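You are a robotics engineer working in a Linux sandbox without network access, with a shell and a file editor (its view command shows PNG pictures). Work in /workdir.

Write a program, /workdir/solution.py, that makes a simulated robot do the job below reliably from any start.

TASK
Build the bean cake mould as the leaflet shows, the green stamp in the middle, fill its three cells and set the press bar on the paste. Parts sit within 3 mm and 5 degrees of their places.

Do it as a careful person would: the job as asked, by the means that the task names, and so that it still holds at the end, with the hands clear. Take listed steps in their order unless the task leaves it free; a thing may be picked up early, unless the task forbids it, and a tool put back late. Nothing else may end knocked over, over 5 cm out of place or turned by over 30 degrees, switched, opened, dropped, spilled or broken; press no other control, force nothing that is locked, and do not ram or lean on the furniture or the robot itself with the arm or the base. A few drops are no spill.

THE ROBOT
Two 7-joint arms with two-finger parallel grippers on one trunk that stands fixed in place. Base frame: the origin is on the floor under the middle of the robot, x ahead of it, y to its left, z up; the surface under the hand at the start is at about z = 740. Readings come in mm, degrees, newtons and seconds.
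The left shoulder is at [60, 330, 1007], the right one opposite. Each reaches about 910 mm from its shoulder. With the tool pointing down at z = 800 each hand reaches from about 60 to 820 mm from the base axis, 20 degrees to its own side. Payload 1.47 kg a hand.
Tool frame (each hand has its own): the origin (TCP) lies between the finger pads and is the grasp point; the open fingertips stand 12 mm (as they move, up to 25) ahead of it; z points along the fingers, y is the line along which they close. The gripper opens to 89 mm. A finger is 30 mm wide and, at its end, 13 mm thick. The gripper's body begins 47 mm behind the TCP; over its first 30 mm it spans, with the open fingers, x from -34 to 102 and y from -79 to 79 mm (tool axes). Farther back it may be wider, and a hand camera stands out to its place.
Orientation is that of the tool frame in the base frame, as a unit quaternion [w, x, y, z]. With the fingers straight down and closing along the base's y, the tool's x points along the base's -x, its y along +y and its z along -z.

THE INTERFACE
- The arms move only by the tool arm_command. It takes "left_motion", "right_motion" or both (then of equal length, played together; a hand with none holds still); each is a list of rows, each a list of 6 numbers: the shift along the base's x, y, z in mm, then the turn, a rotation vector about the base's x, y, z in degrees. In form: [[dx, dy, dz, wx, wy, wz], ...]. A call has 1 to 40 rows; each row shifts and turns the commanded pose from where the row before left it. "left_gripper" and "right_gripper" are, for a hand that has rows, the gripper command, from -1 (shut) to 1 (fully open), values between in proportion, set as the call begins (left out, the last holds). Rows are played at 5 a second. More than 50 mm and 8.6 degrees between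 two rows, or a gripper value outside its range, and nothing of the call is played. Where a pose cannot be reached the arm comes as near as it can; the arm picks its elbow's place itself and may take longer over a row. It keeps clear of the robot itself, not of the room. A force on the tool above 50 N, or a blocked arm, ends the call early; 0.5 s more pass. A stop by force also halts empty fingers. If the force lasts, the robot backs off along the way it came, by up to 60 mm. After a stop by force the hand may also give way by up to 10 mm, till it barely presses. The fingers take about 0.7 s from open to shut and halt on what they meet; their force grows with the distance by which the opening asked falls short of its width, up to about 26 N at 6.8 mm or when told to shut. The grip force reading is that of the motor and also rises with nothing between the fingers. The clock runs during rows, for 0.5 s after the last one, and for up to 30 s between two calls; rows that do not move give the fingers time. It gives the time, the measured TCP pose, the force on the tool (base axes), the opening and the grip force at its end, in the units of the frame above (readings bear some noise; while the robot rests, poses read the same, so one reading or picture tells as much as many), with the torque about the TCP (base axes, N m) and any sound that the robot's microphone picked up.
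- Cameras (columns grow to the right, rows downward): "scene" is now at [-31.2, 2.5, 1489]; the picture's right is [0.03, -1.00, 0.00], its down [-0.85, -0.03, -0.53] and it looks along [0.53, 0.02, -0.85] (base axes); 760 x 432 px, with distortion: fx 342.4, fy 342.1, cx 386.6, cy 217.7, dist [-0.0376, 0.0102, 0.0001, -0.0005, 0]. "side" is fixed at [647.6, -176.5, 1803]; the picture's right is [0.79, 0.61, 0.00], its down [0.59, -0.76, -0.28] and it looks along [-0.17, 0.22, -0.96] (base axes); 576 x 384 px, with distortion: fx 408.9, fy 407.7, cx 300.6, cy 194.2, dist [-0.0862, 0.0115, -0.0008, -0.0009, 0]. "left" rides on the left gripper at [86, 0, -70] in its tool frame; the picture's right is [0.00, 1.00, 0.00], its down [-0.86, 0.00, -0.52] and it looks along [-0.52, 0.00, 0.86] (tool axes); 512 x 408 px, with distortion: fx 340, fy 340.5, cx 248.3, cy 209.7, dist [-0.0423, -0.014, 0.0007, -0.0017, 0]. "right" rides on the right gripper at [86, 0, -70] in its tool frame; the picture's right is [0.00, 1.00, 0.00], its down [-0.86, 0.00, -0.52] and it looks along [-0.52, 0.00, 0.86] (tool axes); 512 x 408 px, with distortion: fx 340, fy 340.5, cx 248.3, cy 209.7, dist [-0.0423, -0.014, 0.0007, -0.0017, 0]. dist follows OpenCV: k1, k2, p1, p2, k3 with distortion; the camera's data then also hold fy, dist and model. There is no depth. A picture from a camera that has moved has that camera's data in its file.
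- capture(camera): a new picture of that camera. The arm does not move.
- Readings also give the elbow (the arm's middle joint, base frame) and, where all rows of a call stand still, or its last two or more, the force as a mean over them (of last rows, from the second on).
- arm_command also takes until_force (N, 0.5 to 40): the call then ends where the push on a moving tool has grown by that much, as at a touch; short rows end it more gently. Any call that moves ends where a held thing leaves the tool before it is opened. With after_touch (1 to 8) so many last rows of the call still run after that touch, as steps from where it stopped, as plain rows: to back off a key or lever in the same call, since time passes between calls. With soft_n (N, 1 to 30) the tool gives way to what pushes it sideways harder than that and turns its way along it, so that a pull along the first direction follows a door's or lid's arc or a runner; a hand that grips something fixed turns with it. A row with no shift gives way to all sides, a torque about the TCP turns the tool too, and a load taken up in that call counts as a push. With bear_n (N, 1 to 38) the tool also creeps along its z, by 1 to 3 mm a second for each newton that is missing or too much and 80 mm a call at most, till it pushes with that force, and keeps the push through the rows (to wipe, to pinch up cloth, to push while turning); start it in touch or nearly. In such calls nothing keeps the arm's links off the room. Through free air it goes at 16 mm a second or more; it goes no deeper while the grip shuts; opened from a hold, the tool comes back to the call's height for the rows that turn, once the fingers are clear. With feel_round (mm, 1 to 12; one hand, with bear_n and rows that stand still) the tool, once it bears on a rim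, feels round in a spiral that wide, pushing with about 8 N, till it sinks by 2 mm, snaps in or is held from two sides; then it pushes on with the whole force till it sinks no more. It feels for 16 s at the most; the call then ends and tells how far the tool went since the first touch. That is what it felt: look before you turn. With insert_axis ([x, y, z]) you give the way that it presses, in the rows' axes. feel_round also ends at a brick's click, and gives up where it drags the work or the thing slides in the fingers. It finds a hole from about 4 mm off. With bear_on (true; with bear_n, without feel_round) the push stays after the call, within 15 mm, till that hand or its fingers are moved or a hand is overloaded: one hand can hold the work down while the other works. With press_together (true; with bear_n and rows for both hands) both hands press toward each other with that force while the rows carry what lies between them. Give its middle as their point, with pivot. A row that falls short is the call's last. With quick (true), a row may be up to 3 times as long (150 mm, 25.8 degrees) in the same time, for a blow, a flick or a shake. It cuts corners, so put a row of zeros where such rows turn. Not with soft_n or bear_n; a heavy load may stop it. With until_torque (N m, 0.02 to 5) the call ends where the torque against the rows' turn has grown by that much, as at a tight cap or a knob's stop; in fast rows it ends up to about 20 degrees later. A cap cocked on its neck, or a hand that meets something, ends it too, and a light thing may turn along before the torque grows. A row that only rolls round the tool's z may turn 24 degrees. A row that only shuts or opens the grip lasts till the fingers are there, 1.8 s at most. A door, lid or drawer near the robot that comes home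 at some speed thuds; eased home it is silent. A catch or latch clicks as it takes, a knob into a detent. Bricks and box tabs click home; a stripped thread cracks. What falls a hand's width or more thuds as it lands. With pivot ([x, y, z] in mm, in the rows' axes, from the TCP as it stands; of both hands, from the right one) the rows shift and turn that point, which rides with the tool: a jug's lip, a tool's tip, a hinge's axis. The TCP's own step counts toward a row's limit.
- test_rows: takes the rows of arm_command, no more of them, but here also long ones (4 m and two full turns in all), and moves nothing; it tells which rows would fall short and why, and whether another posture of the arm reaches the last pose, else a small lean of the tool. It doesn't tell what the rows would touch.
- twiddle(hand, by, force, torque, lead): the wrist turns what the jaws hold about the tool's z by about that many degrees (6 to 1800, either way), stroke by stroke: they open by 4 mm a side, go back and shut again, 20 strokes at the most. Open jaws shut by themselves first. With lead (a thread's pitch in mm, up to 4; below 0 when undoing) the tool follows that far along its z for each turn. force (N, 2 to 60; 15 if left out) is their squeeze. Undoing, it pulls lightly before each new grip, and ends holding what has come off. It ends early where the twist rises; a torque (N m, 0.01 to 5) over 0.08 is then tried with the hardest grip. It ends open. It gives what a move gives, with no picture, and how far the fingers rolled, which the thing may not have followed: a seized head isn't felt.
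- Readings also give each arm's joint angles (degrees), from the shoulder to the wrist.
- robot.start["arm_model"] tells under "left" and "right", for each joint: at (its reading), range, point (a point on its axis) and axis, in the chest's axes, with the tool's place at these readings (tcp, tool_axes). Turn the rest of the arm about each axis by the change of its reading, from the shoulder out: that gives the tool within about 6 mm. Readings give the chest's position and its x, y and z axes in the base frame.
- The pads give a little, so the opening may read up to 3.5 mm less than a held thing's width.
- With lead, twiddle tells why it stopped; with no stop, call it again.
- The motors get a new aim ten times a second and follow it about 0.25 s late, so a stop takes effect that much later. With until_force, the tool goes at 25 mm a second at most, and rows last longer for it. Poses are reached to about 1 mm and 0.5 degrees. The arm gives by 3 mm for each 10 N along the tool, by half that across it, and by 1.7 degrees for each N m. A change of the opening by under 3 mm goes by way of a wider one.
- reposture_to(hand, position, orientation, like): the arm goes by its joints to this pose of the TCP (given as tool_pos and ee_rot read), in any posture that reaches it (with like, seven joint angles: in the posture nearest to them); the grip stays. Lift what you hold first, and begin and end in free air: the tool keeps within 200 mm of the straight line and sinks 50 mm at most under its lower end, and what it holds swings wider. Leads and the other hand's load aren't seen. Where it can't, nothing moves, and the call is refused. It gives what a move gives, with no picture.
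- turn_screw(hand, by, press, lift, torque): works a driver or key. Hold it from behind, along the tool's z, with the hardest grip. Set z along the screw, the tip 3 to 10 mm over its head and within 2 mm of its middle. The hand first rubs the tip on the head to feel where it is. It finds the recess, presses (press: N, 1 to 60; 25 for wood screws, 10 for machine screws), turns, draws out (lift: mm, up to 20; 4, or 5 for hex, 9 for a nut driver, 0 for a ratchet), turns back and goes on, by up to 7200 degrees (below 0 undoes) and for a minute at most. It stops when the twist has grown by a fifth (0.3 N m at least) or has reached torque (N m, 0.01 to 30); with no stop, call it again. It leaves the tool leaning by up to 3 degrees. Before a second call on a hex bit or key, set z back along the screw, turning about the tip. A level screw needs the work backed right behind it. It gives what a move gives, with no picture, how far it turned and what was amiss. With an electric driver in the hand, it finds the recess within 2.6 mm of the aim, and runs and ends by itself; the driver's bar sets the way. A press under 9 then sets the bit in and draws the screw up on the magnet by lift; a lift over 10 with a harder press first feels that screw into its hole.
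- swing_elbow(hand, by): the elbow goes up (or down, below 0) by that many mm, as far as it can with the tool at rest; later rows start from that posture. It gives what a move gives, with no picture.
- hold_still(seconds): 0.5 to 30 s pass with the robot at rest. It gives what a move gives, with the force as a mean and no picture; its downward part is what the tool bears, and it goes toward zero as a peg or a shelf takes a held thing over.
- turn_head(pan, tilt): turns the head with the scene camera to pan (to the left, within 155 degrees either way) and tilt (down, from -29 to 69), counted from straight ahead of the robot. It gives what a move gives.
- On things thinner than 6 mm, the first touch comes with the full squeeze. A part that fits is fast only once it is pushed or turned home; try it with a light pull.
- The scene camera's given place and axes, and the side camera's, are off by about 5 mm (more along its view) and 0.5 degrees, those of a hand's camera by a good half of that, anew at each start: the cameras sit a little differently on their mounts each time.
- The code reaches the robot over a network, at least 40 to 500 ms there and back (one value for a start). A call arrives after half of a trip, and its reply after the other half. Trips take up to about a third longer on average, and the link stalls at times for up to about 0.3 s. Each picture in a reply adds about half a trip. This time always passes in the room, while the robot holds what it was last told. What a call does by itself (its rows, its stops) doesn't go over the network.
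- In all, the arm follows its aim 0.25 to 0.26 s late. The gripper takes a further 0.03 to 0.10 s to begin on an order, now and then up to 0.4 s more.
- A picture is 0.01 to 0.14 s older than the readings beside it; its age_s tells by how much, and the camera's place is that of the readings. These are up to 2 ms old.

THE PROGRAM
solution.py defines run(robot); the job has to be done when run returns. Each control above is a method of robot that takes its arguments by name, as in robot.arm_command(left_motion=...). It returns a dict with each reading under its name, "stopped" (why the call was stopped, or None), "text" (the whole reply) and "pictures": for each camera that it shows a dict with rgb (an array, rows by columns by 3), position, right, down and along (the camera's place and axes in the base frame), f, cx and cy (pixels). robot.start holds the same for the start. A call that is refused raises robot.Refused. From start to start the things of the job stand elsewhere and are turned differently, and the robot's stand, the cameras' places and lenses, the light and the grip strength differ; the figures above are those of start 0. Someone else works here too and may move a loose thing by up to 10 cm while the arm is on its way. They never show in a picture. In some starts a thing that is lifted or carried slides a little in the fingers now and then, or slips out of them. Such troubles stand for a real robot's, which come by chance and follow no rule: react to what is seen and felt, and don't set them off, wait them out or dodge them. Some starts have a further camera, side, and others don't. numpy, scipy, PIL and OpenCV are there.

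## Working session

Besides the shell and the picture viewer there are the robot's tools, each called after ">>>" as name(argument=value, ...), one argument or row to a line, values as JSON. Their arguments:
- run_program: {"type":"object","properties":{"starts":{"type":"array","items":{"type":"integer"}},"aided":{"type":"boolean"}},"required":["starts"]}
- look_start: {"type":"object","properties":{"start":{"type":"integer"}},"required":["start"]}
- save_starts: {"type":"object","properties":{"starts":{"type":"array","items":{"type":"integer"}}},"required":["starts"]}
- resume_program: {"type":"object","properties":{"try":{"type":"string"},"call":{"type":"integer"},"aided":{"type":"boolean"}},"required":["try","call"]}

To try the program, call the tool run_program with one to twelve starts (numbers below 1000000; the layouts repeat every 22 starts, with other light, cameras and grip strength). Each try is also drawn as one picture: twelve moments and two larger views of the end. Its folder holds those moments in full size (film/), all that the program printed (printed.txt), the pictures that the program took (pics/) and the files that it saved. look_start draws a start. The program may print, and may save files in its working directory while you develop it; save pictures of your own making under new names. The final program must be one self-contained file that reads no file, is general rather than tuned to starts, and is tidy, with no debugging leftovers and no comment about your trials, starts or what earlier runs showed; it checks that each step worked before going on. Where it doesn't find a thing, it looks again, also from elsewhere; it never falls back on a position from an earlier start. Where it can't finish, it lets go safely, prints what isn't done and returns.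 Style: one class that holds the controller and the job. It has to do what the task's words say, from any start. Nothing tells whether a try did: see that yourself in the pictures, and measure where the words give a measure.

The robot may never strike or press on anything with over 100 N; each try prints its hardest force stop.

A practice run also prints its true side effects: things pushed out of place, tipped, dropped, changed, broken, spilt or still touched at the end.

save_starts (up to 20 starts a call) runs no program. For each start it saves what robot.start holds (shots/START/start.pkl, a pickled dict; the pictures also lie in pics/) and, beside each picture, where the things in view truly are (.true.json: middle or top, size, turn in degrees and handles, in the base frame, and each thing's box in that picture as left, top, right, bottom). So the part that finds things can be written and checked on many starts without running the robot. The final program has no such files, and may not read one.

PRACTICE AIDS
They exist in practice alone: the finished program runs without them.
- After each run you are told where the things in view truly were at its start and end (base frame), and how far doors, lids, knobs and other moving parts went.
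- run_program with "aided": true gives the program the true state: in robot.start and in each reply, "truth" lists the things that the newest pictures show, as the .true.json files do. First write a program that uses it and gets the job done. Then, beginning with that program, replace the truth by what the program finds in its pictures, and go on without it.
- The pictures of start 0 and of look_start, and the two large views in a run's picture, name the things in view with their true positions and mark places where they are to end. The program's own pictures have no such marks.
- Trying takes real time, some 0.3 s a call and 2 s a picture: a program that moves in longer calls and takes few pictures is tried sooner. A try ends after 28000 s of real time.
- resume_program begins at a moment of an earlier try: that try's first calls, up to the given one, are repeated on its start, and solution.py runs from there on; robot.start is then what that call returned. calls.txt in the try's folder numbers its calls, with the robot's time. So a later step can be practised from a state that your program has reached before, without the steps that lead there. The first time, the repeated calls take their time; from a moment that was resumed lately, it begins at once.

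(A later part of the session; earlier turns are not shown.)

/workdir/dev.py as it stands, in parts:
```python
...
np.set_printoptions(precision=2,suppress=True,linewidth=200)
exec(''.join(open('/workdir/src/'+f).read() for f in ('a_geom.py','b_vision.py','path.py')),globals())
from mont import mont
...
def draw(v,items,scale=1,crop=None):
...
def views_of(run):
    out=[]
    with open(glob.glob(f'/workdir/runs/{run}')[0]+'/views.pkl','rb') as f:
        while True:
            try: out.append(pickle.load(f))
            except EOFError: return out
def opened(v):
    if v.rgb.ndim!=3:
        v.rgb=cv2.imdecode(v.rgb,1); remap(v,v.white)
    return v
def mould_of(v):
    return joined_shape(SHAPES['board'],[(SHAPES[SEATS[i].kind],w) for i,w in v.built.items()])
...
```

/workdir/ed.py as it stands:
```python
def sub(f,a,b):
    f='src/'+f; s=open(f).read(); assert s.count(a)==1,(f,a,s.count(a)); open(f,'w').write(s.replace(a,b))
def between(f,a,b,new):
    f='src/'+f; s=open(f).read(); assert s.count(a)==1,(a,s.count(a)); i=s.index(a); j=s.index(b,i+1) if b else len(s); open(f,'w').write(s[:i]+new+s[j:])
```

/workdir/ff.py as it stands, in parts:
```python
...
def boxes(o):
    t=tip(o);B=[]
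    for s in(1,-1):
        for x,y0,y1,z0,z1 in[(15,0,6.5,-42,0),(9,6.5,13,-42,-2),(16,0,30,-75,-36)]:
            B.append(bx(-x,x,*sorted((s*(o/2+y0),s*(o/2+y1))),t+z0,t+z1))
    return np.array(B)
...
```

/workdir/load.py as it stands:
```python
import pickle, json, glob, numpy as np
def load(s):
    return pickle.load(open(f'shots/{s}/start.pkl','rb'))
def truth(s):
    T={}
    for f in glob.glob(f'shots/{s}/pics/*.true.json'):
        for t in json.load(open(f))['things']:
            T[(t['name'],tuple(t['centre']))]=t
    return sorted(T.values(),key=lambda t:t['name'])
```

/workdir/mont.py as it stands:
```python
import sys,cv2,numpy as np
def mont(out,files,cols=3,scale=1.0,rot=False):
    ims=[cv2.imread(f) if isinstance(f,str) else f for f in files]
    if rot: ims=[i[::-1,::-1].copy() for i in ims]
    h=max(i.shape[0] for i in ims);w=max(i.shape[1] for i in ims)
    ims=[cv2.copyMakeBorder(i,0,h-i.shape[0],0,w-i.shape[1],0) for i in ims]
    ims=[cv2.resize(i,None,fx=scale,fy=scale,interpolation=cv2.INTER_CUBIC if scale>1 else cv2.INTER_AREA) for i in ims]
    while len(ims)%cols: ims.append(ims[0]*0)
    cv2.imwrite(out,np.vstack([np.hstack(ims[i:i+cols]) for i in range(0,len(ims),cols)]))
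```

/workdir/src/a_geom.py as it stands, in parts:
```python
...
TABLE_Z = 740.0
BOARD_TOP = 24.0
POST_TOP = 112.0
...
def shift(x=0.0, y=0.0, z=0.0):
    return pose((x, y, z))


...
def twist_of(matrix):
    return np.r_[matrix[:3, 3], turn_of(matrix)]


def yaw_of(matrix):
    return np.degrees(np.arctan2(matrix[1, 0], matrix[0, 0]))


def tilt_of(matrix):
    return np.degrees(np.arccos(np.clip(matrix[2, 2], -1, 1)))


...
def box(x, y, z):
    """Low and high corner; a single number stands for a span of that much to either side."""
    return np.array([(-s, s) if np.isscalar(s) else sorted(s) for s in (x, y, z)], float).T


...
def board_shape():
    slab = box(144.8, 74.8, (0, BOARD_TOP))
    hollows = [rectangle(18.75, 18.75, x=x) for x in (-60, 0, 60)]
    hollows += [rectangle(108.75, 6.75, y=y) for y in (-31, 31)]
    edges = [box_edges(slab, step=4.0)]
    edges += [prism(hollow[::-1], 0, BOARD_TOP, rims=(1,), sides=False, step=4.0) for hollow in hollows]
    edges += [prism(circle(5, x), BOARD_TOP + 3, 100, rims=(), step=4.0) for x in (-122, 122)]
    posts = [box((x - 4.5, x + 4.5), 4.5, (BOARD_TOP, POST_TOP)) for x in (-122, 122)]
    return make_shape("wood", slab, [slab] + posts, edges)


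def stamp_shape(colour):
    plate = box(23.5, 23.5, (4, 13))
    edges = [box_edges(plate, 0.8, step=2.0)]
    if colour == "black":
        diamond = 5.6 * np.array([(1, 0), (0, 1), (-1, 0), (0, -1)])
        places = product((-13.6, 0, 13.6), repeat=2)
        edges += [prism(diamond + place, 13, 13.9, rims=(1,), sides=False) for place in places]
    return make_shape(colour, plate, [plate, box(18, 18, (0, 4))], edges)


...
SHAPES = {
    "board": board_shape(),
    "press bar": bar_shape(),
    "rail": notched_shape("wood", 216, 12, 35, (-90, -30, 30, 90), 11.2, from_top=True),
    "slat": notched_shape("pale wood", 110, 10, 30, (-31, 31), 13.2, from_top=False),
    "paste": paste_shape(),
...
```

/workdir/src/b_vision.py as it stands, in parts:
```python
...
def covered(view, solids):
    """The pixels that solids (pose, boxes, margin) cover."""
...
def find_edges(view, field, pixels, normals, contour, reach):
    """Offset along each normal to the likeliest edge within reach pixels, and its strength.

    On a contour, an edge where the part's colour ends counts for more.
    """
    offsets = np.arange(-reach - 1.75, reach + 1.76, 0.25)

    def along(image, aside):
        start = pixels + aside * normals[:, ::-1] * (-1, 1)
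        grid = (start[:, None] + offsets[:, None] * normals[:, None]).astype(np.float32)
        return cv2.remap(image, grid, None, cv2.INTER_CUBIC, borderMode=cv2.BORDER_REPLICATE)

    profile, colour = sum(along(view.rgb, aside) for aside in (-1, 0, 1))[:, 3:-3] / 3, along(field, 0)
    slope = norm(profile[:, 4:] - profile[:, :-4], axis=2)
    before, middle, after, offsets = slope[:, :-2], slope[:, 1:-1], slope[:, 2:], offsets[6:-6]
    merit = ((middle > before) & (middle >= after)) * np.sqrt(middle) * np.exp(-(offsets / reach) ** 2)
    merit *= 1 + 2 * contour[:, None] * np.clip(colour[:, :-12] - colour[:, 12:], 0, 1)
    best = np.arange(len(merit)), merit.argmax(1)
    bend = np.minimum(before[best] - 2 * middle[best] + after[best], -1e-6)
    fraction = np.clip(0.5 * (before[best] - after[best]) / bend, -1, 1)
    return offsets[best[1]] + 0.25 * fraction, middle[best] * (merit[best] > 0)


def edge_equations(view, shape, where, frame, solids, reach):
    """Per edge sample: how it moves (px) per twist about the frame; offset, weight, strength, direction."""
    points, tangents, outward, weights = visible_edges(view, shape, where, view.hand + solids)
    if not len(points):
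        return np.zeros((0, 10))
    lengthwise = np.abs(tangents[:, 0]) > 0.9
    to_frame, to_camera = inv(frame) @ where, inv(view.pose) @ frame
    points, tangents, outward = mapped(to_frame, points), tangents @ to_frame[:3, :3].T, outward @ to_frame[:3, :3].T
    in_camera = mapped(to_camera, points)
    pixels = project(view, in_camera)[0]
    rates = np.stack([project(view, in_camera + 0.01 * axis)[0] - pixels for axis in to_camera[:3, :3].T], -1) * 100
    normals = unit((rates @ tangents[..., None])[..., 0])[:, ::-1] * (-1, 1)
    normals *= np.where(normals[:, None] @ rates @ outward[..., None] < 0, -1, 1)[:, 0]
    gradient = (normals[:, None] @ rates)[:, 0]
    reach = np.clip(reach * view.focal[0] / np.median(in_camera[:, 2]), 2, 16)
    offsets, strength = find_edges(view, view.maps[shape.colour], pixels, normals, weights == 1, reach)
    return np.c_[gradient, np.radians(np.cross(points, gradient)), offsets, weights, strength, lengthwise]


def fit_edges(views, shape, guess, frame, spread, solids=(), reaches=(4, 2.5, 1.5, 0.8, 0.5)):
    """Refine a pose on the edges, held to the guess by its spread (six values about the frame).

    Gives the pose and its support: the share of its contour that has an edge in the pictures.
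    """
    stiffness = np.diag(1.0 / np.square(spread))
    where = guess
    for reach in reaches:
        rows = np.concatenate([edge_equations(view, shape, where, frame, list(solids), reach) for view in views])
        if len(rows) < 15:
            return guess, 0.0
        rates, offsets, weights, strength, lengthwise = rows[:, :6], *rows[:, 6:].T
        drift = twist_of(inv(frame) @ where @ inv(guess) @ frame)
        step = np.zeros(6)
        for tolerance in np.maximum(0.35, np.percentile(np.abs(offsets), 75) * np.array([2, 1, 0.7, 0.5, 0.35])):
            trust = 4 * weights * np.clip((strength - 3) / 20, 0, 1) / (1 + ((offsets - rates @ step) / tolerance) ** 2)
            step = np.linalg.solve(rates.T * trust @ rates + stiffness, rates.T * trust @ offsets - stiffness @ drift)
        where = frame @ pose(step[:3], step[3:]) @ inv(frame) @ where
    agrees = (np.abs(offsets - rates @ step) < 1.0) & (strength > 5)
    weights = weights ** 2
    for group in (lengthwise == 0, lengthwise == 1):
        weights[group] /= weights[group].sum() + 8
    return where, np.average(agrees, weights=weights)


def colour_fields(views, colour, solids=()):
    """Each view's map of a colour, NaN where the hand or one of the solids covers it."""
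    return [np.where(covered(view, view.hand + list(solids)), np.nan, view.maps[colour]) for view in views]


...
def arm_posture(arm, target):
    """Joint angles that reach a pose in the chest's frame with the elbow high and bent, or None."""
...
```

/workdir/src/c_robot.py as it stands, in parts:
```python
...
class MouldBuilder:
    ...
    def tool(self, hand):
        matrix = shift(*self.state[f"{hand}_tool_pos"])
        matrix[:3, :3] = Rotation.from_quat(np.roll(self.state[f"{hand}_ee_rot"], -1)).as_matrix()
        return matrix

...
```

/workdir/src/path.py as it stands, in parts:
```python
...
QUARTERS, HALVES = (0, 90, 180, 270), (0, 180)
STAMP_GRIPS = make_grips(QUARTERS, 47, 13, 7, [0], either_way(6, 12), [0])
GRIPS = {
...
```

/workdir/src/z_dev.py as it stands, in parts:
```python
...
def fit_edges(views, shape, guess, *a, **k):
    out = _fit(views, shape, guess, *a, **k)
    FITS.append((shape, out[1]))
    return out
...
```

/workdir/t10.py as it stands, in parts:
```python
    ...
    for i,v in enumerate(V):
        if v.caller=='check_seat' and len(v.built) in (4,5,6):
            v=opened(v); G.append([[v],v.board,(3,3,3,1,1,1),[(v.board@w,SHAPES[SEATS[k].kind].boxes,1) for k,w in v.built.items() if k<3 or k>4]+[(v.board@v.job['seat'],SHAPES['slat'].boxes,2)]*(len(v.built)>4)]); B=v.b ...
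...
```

View /workdir/pics/m.png

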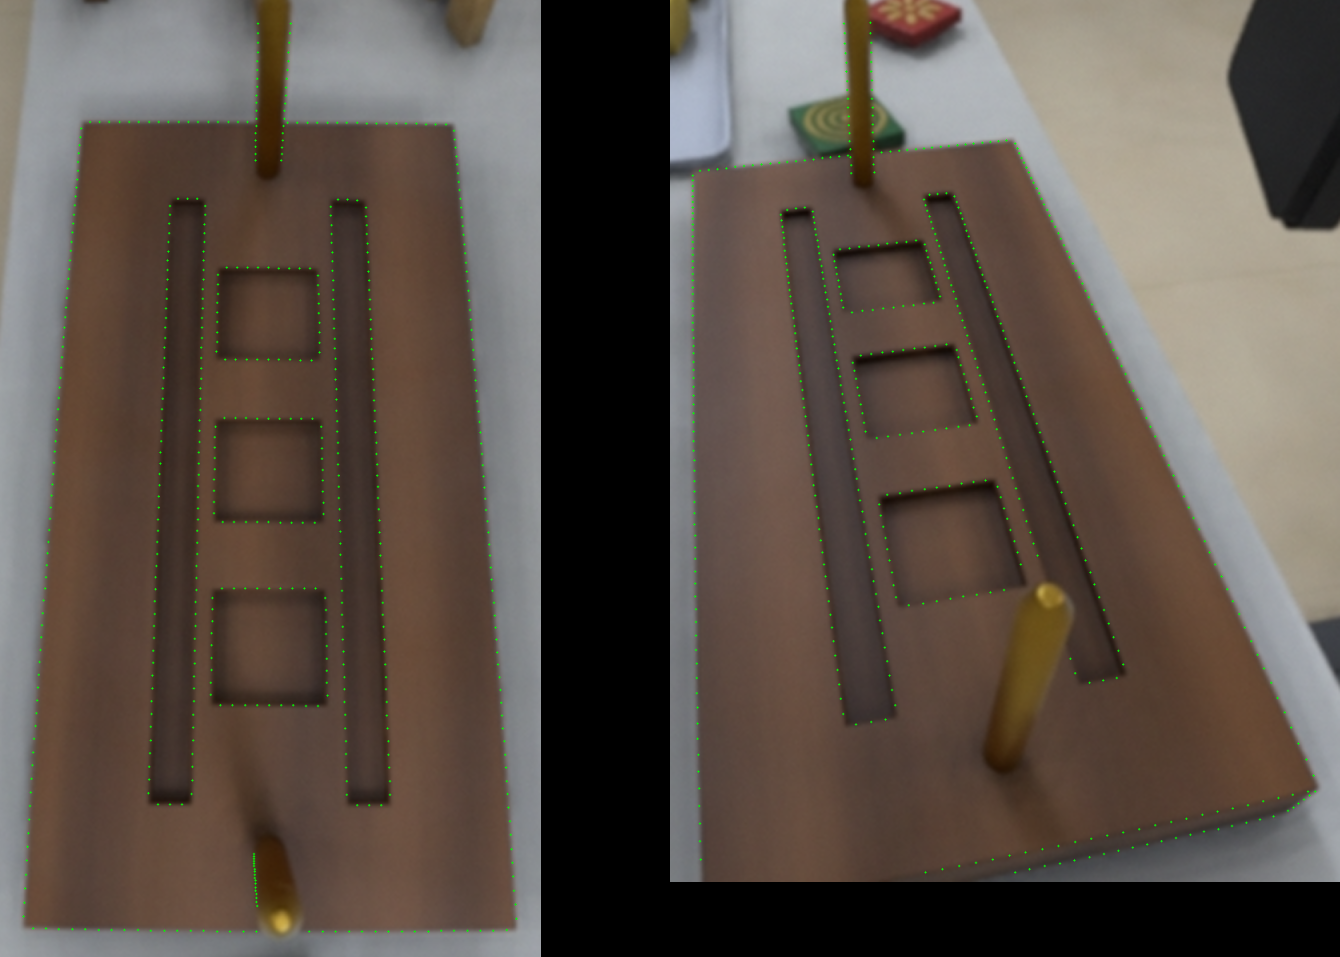

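```bash
cd /workdir && export OMP_NUM_THREADS=1; cat > t12.py <<'E'
from dev import *
rng=np.random.default_rng(0)
def metrics(v,shape,w,solids):
    rows=edge_equations(v,shape,w,w,solids,0.5)
    if len(rows)<15: return [0]*5
    off,wt,st,lw=rows[:,6:].T; out=[]
    for tol,th,soft in ((1,5,0),(0.7,8,0),(1,12,0),(0.7,4,12),(0.6,4,24)):
        a=(abs(off)<tol)*(np.clip((st-th)/soft,0,1) if soft else st>th); k=wt**2
        for g in (lw==0,lw==1): k[g]/=k[g].sum()+8
        out.append(np.average(a,weights=k))
    return out
res={}
for run in sys.argv[1:]:
    V=views_of(run)
    for i,v in enumerate(V):
        if v.caller!='measure' or i%2 or i+1>=len(V) or V[i+1].caller not in('measure','check_seat'): continue
        opened(v); n=V[i+1]; sh=SHAPES[v.job['kind']]; m=mould_of(v); w=v.tool@n.job['held']
        held=[(w,sh.boxes,1.0)]
        b,_=fit_edges([v],m,n.board,n.board,(1,1,.3,.05,.05,.3),held,(1.5,.8,.5))
        a=rng.uniform(0,6.28) if rng.random()<.5 else rng.integers(4)*np.pi/2; d=rng.uniform(8,40)
        g=b@shift(d*np.cos(a),d*np.sin(a)); bad,_=fit_edges([v],m,g,g,(1,1,.3,.05,.05,.3),held,(3,1.5,.8,.5,.5))
        res.setdefault('board',[]).append([metrics(v,m,b,held),metrics(v,m,bad,held),run,i])
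        mo=[(b,m.boxes,-.5)]
        g=w@shift(0,0,0); g=v.tool@shift(rng.choice([-1,1])*rng.uniform(6,12),0,rng.uniform(0,8))@n.job['held']
        bad,_=fit_edges([v],sh,g,v.tool,(3,.5,3,.1,3,.3),mo,(2.5,1.5,.8,.5))
        if norm((bad-w)[:3,3])>3: res.setdefault(v.job['kind'][-5:],[]).append([metrics(v,sh,w,mo),metrics(v,sh,bad,mo),run,i])
        v.rgb=v.maps=None
for k,r in res.items():
    t=np.array([x[0] for x in r]); f=np.array([x[1] for x in r])
    print(k,len(r)); print('  true p2,p10',np.percentile(t,2,0),np.percentile(t,10,0)); print('  false p90,98',np.percentile(f,90,0),np.percentile(f,98,0))
E
python3 t12.py 013_start8 014_start22 014_start25 014_start26 014_start27 014_start23
```

```text
board 140
  true p2,p10 [0.62 0.45 0.51 0.44 0.35] [0.69 0.55 0.59 0.52 0.43]
  false p90,98 [0.54 0.46 0.47 0.44 0.41] [0.65 0.56 0.54 0.52 0.48]
stamp 28
  true p2,p10 [0.31 0.19 0.25 0.17 0.12] [0.65 0.51 0.6  0.49 0.32]
  false p90,98 [0.62 0.48 0.5  0.45 0.39] [0.64 0.51 0.55 0.49 0.44]
rail 21
  true p2,p10 [0.88 0.82 0.81 0.78 0.62] [0.91 0.82 0.81 0.81 0.69]
  false p90,98 [0.71 0.62 0.64 0.61 0.54] [0.77 0.66 0.71 0.64 0.6 ]
slat 35
  true p2,p10 [0.92 0.86 0.85 0.86 0.73] [0.97 0.94 0.94 0.92 0.9 ]
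  false p90,98 [0.85 0.8  0.8  0.79 0.74] [0.91 0.9  0.91 0.9  0.83]
paste 19
  true p2,p10 [0.72 0.48 0.43 0.46 0.34] [0.96 0.9  0.89 0.86 0.73]
  false p90,98 [0.7  0.62 0.49 0.58 0.43] [0.78 0.73 0.54 0.58 0.49]
s bar 4
  true p2,p10 [0.85 0.77 0.83 0.77 0.63] [0.86 0.79 0.83 0.79 0.66]
  false p90,98 [0.8  0.49 0.5  0.52 0.44] [0.81 0.5  0.51 0.53 0.44]
```

```bash
cd /workdir && export OMP_NUM_THREADS=1; python3 - <<'E'
from ed import *
sub('a_geom.py','BOARD_TOP = 24.0','BOARD_TOP = 25.1')
sub('a_geom.py','slab = box(144.8, 74.8, (0, BOARD_TOP))','slab = box(144.8, 74.8, (1, BOARD_TOP))')
sub('a_geom.py','(4, 13))','(5, 14))')
sub('a_geom.py','13, 13.9,','14, 14.9,')
sub('a_geom.py','box(18, 18, (0, 4))','box(18, 18, (0, 5))')
sub('path.py','47, 13, 7','47, 14, 6.5')
s=open('t12.py').read()
s=s.replace("b,_=fit_edges([v],m,n.board,n.board,(1,1,.3,","b,_=fit_edges([v],m,shift(z=-.8)@n.board,n.board,(1,1,1,")
s=s.replace("""        out.append(np.average(a,weights=k))""","""        g=[(np.sum((a*wt**2)[g])+2)/(np.sum((wt**2)[g])+3) for g in (lw==0,lw==1)]
        out.append(min(g))""")
s=s.replace("((1,5,0),(0.7,8,0),(1,12,0),(0.7,4,12),(0.6,4,24))","((1,5,0),(1.5,8,0),(1,8,0),(1,12,0),(1.5,12,0))")
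s=s.replace("w=v.tool@n.job['held']","w=v.tool@n.job['held']; w,_=fit_edges([v],sh,w,v.tool,(3,.5,3,.1,3,.3),[(n.board,m.boxes,-.5)],(1.5,.8,.5))").replace("g=v.tool@shift(rng.choice([-1,1])*rng.uniform(6,12),0,rng.uniform(0,8))@n.job['held']","g=v.tool@shift(rng.choice([-1,1])*rng.uniform(6,12),0,rng.uniform(0,8))@inv(v.tool)@w")
s+="\n    print('  worst',[(x[2][4:],x[3],round(x[0][2],2)) for x in sorted(r,key=lambda x:x[0][2])[:3]])"
open('t12.py','w').write(s)
E
python3 t12.py 013_start8 014_start22 014_start25 014_start26 014_start27 014_start23
```

```text
board 140
  true p2,p10 [0.51 0.58 0.44 0.43 0.5 ] [0.66 0.66 0.59 0.51 0.57]
  false p90,98 [0.34 0.35 0.29 0.25 0.3 ] [0.44 0.44 0.39 0.34 0.4 ]
  worst [('start25', 54, np.float64(0.39)), ('start27', 58, np.float64(0.44)), ('start27', 108, np.float64(0.44))]
stamp 26
  true p2,p10 [0.65 0.63 0.54 0.41 0.46] [0.81 0.71 0.7  0.48 0.53]
  false p90,98 [0.53 0.58 0.46 0.4  0.52] [0.61 0.64 0.55 0.49 0.6 ]
  worst [('start27', 38, np.float64(0.48)), ('start26', 38, np.float64(0.6)), ('start27', 30, np.float64(0.68))]
rail 21
  true p2,p10 [0.84 0.84 0.81 0.7  0.73] [0.85 0.87 0.82 0.78 0.82]
  false p90,98 [0.57 0.59 0.5  0.45 0.53] [0.64 0.72 0.6  0.55 0.69]
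  worst [('start26', 44, np.float64(0.81)), ('start23', 46, np.float64(0.82)), ('start8', 44, np.float64(0.82))]
slat 35
  true p2,p10 [0.84 0.82 0.82 0.78 0.8 ] [0.86 0.86 0.86 0.86 0.86]
  false p90,98 [0.72 0.68 0.68 0.65 0.65] [0.86 0.86 0.86 0.86 0.86]
  worst [('start25', 76, np.float64(0.75)), ('start25', 84, np.float64(0.85)), ('start8', 80, np.float64(0.85))]
paste 19
  true p2,p10 [0.67 0.41 0.41 0.31 0.31] [0.67 0.67 0.67 0.67 0.67]
  false p90,98 [0.59 0.52 0.46 0.41 0.46] [0.73 0.69 0.69 0.48 0.56]
  worst [('start8', 100, np.float64(0.26)), ('start25', 102, np.float64(0.67)), ('start25', 104, np.float64(0.67))]
s bar 4
  true p2,p10 [0.82 0.82 0.82 0.81 0.81] [0.82 0.82 0.82 0.81 0.81]
  false p90,98 [0.57 0.1  0.1  0.1  0.1 ] [0.57 0.1  0.1  0.1  0.1 ]
  worst [('start25', 126, np.float64(0.82)), ('start25', 128, np.float64(0.82)), ('start22', 120, np.float64(0.86))]
```

```bash
cd /workdir && export OMP_NUM_THREADS=1; python3 - <<'E'
from dev import *
ims=[]
for run,i in (('014_start25',54),('014_start27',38),('014_start27',108),('014_start25',115)):
    V=views_of(run); v=opened(V[i]); n=V[i+1]; sh=SHAPES[v.job['kind']]; m=mould_of(v)
    if v.caller=='take': ims.append(draw(v,[(sh,v.job['pose'])],1.5)); continue
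    w=v.tool@n.job['held']; w,_=fit_edges([v],sh,w,v.tool,(3,.5,3,.1,3,.3),[(n.board,m.boxes,-.5)],(1.5,.8,.5))
    b,_=fit_edges([v],m,shift(z=-.8)@n.board,n.board,(1,1,1,.05,.05,.3),[(w,sh.boxes,1)],(1.5,.8,.5))
    ims.append(draw(v,[(sh,w,[(b,m.boxes,-.5)]),(m,b,[(w,sh.boxes,1)])],1.5))
mont('pics/m.png',ims,2)
E
```

```text
(no output)
```

View /workdir/pics/m.png

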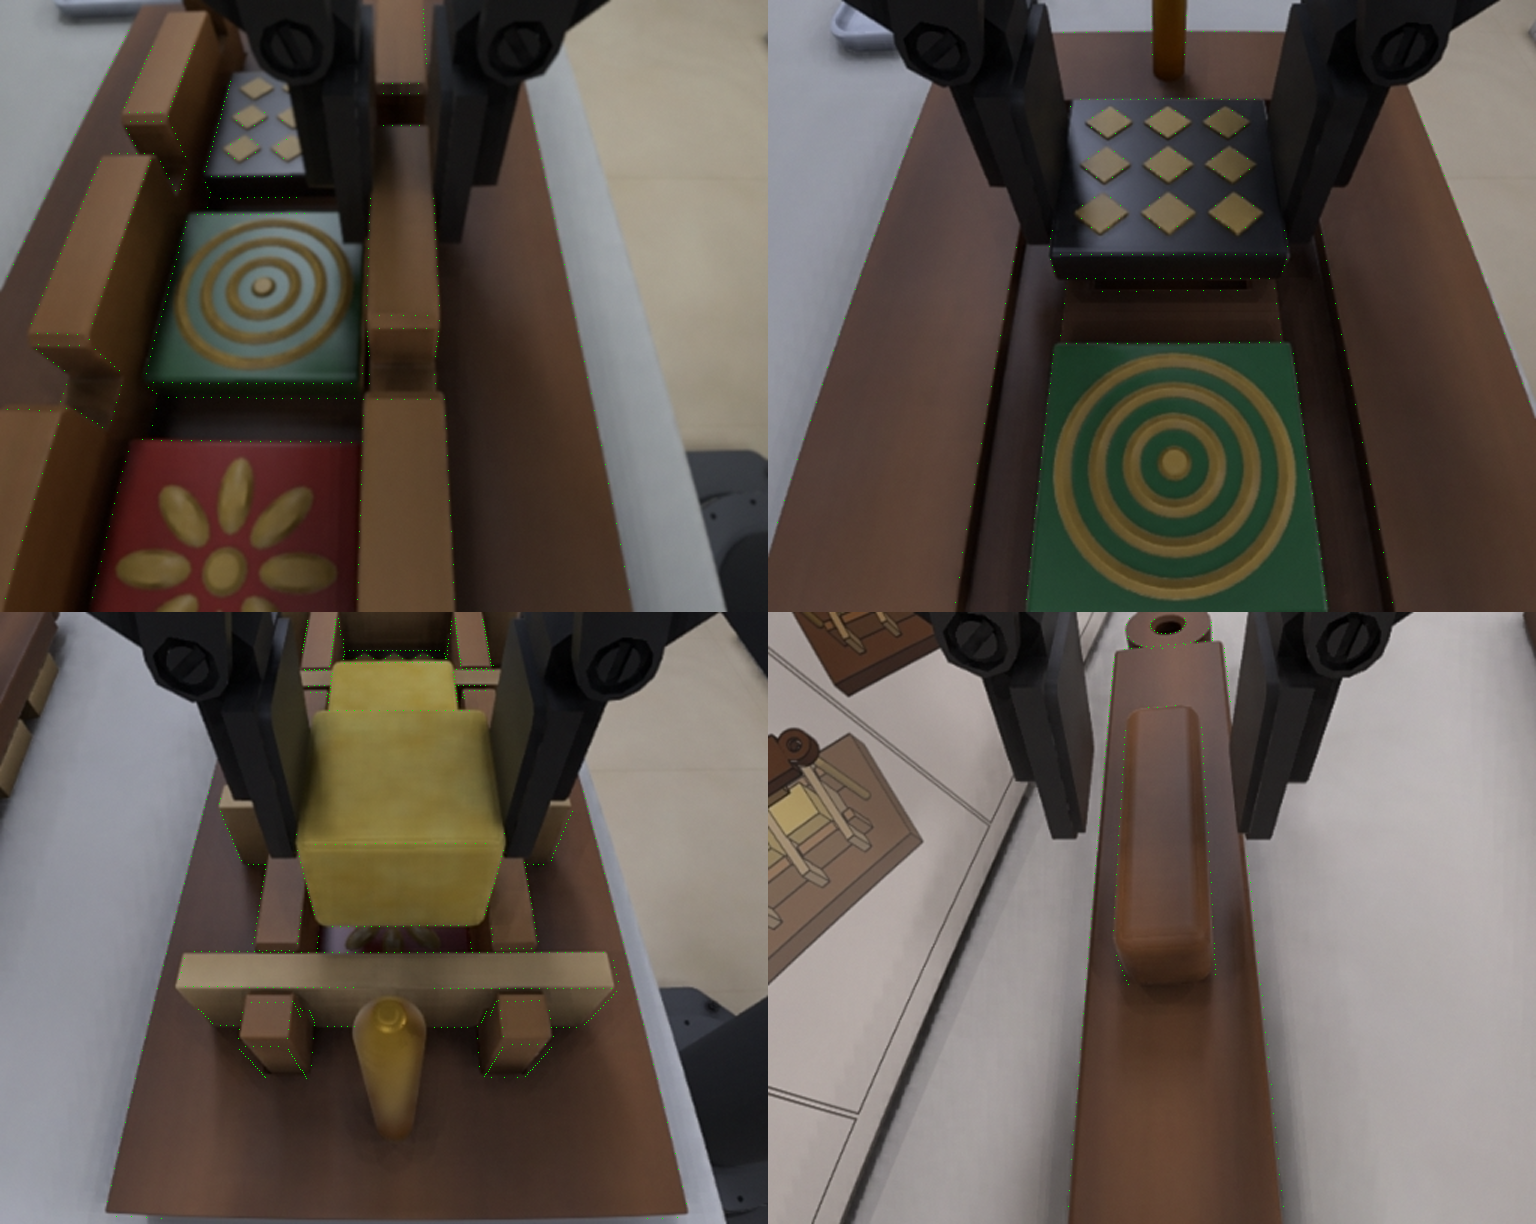

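```bash
cd /workdir && export OMP_NUM_THREADS=1; python3 - <<'E'
from ed import *
sub('b_vision.py','''    """Offset along each normal to the likeliest edge within reach pixels, and its strength.
''','''    """Offset along each normal to the likeliest edge within reach pixels, its strength, the brightness there.
''')
sub('b_vision.py','middle[best] * (merit[best] > 0)\n','middle[best] * (merit[best] > 0), profile.max((1, 2))\n')
sub('b_vision.py','''    offsets, strength = find_edges(view, view.maps[shape.colour], pixels, normals, weights == 1, reach)
''','''    offsets, strength, brightness = find_edges(view, view.maps[shape.colour], pixels, normals, weights == 1, reach)
    weights = weights * np.sqrt(np.clip((brightness - 30) / 50, 0.05, 1))
''')
between('b_vision.py','    agrees = (np.abs','def colour_fields','''    agrees = (np.abs(offsets - rates @ step) < 1.1) & (strength > 5)
    shares = [(np.sum((agrees * weights ** 2)[group]) + 2) / (np.sum(weights[group] ** 2) + 3)
              for group in (lengthwise == 0, lengthwise == 1)]
    return where, min(shares)


''')
sub('b_vision.py','''    Gives the pose and its support: the share of its contour that has an edge in the pictures.''','''    Gives the pose and its support: the share of its edges that the pictures confirm, of those along
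    its length or of the others, whichever is less.''')
s=open('t12.py').read()
s=s.replace("((1,5,0),(1.5,8,0),(1,8,0),(1,12,0),(1.5,12,0))","((1.1,5,0),(1.5,5,0),(1.1,7,0),(1.5,8,0),(1.5,12,0))").replace("round(x[0][2],2)","float(round(x[0][0],2))")
open('t12.py','w').write(s)
E
python3 t12.py 013_start8 014_start22 014_start25 014_start26 014_start27 014_start23 > o1.txt & python3 t3.py 0 1 2 3 4 5 6 7 8 9 10 11 12 13 14 15 16 17 18 19 20 21 | sed 's/leaflet[^|]*|//' ; wait; cat o1.txt
```

```text
0  25
1  24
2  24
3  slat (2.3,0.2,-0.0,0.3)  | 18
4  18
5  20
6  19
7  rail (1.8,-1.6,0.4,0.1)  | slat (-1.6,-1.8,-0.1,0.5) (1.9,1.6,-0.1,-0.0)  | 21
8  24
9  30
10  24
11  32
12  24
13  paste (-2.3,0.9,-2.7,0.2)  | 21
14  20
15  black (-6.6,-0.6,0.0,-0.1)  | 22
16  23
17  24
18  20
19  21
20  23
21  slat (1.7,1.5,-0.0,-0.5)  | 22
board 140
  true p2,p10 [0.63 0.7  0.57 0.62 0.53] [0.71 0.78 0.68 0.72 0.68]
  false p90,98 [0.35 0.43 0.32 0.37 0.31] [0.46 0.53 0.42 0.46 0.42]
  worst [('start27', 108, 0.54), ('start27', 58, 0.59), ('start8', 66, 0.58)]
stamp 29
  true p2,p10 [0.77 0.77 0.76 0.76 0.71] [0.79 0.8  0.78 0.79 0.75]
  false p90,98 [0.66 0.7  0.64 0.65 0.62] [0.72 0.77 0.72 0.77 0.75]
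  worst [('start27', 38, 0.83), ('start26', 38, 0.76), ('start23', 38, 0.77)]
rail 21
  true p2,p10 [0.85 0.9  0.84 0.84 0.73] [0.86 0.91 0.86 0.87 0.81]
  false p90,98 [0.62 0.67 0.56 0.61 0.51] [0.69 0.78 0.68 0.75 0.69]
  worst [('start8', 44, 0.85), ('start23', 54, 0.87), ('start25', 54, 0.86)]
slat 35
  true p2,p10 [0.84 0.84 0.82 0.82 0.8 ] [0.86 0.86 0.86 0.86 0.86]
  false p90,98 [0.72 0.72 0.68 0.68 0.65] [0.86 0.86 0.86 0.86 0.86]
  worst [('start25', 76, 0.81), ('start8', 64, 0.86), ('start8', 66, 0.86)]
paste 18
  true p2,p10 [0.66 0.67 0.46 0.4  0.3 ] [0.67 0.67 0.67 0.67 0.67]
  false p90,98 [0.61 0.63 0.56 0.56 0.49] [0.77 0.79 0.75 0.74 0.6 ]
  worst [('start8', 100, 0.66), ('start25', 102, 0.67), ('start25', 104, 0.67)]
s bar 4
  true p2,p10 [0.87 0.87 0.87 0.81 0.81] [0.87 0.87 0.87 0.83 0.81]
  false p90,98 [0.53 0.53 0.27 0.25 0.17] [0.55 0.55 0.29 0.28 0.18]
  worst [('start25', 128, 0.87), ('start22', 120, 0.87), ('start25', 126, 0.88)]
```

```bash
cd /workdir && export OMP_NUM_THREADS=1; python3 - <<'E'
from dev import *
V=views_of('014_start26'); st=load.load(4); arm=st['arm_model']['left']; chest=shift(*st['chest position'])
print(np.array(arm['point']).round(0), arm['range'])
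v=V[63]; print(twist_of(v.aim)[:3], tilt_of(v.aim), yaw_of(v.aim))
for up in (0,40,80,100):
  for e in (0,50):
    t=inv(chest)@shift(-e,0,up)@v.aim; print(up,e,norm(t[:3,3]-246*t[:3,2]-arm['point'][0]).round(0),arm_posture(arm,t))
t=V[64].tool; t=inv(chest)@t; print(twist_of(V[64].tool)[:3],norm(t[:3,3]-246*t[:3,2]-arm['point'][0]))
E
grep -n "TAKE slat" runs/014_start26/log.txt | head -3; sed -n '200,203p' runs/014_start26/calls.txt
```

```text
[[ 60. 330.   0.]
 [ 60. 330.   0.]
 [-32. 400. 269.]
 [ 14. 384. 289.]
 [338. 250. 277.]
 [338. 250. 277.]
 [408. 219. 180.]] [[-175.0, 175.0], [-116.0, 118.0], [-175.0, 175.0], [-3.0, 181.0], [-175.0, 175.0], [-95.0, 178.0], [-175.0, 175.0]]
[605.43 114.08 869.88] 154.6204545767262 174.5036645461071
0 0 694.0 [  18.84   54.53    0.5    49.8     5.39  100.4  -166.5 ]
0 50 647.0 [  22.12   40.28   -2.18   74.32    7.5    90.16 -167.  ]
40 0 700.0 [  18.79   55.19    0.51   42.11    5.52  107.4  -165.85]
40 50 654.0 [  20.52   38.65    0.08   70.4     6.26   95.57 -165.68]
80 0 708.0 None
80 50 663.0 [  20.35   38.03    0.23   64.89    6.26  101.66 -165.03]
100 0 713.0 None
100 50 668.0 [  20.31   38.19    0.23   61.38    6.32  105.   -164.69]
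[603.51 281.28 947.81] 698.2106322762451
52:TAKE slat left #176 v55 t=307 at 438 303 740 104 cost 31.6 tilt 24 cant 0 cam -76 -> 174
62:TAKE slat left #199 v63 t=357 at 611 298 740 157 cost 36.4 tilt 30 cant 0 cam 157 -> -6
65:TAKE slat left #202 v63 t=378 at 611 298 740 157 cost 39.8 tilt 24 cant 0 cam 157 -> -6
200 369.6 s arm_command
201 376.9 s reposture_to
202 378.3 s arm_command
203 387.1 s arm_command
```

```bash
cd /workdir && export OMP_NUM_THREADS=1; python3 - <<'E'
from dev import *
for run in ('013_start8','014_start22','014_start23','014_start25','014_start26','014_start27'):
    V=views_of(run); acc={}
    for v in V:
        if v.caller=='look_from' and v.loose or (v.caller=='take' and v.job['kind'] in('rail','slat','press bar')) or (v.caller=='check_seat' and len(v.built)<2):
            opened(v); hsv=cv2.cvtColor(cv2.GaussianBlur(v.rgb,(0,0),.7)/v.white.astype(np.float32),cv2.COLOR_RGB2HSV)
            items=[(k,p) for k,p in v.loose if k in('rail','slat','press bar')]+[('board',v.board)]*(v.caller=='check_seat')
            for k,p in items:
                if v.caller=='take' and not np.allclose(p,v.job['pose']): continue
                m=covered(v,[(p,SHAPES[k].boxes[:1] if k=='board' else SHAPES[k].boxes,-1.5)])&~covered(v,[(a,b,4) for a,b,_ in v.hand])
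                if k=='board': m&=~covered(v,[(p,np.array([box(90,25,(25,40))]),0)])
                acc.setdefault(k,[]).append(hsv[m][::7])
            v.rgb=v.maps=None
    print(run[4:],' | '.join(f"{k[:5]} h{np.percentile(np.concatenate(a)[:,0],(5,25,75,95)).round(0)} s{np.percentile(np.concatenate(a)[:,1],(5,95)).round(2)} v{np.percentile(np.concatenate(a)[:,2],(25,75)).round(2)}" for k,a in acc.items()))
E
```

```text
start8 press h[14. 20. 23. 25.] s[0.22 0.49] v[0.44 0.54] | slat h[34. 36. 37. 38.] s[0.34 0.43] v[0.66 0.97] | rail h[24. 26. 28. 29.] s[0.34 0.61] v[0.58 0.76] | board h[12. 17. 21. 23.] s[0.23 0.43] v[0.55 0.7 ]
start22 press h[17. 20. 23. 25.] s[0.29 0.51] v[0.49 0.61] | slat h[33. 35. 36. 38.] s[0.3  0.45] v[0.61 0.95] | rail h[22. 26. 29. 29.] s[0.3  0.61] v[0.57 0.79] | board h[14. 19. 22. 24.] s[0.24 0.49] v[0.52 0.66]
start23 press h[18. 21. 25. 35.] s[0.33 0.63] v[0.38 0.48] | slat h[34. 36. 38. 39.] s[0.35 0.47] v[0.62 0.99] | rail h[25. 27. 29. 29.] s[0.4  0.62] v[0.54 0.81] | board h[15. 20. 23. 24.] s[0.25 0.51] v[0.52 0.68]
start25 press h[11. 19. 23. 25.] s[0.18 0.53] v[0.46 0.57] | rail h[21. 25. 28. 29.] s[0.29 0.62] v[0.66 0.77] | slat h[33. 35. 36. 38.] s[0.31 0.44] v[0.68 0.95] | board h[17. 20. 23. 24.] s[0.32 0.51] v[0.5  0.65]
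start26 press h[20. 22. 24. 33.] s[0.33 0.56] v[0.34 0.57] | rail h[23. 26. 28. 29.] s[0.4  0.64] v[0.62 0.76] | slat h[34. 35. 37. 38.] s[0.36 0.47] v[0.65 0.91] | board h[18. 21. 24. 25.] s[0.31 0.5 ] v[0.49 0.63]
start27 press h[20. 22. 25. 36.] s[0.41 0.52] v[0.4  0.51] | slat h[33. 35. 36. 37.] s[0.31 0.44] v[0.69 0.91] | rail h[17. 24. 27. 29.] s[0.22 0.6 ] v[0.6  0.75] | board h[13. 18. 23. 25.] s[0.22 0.47] v[0.52 0.69]
```

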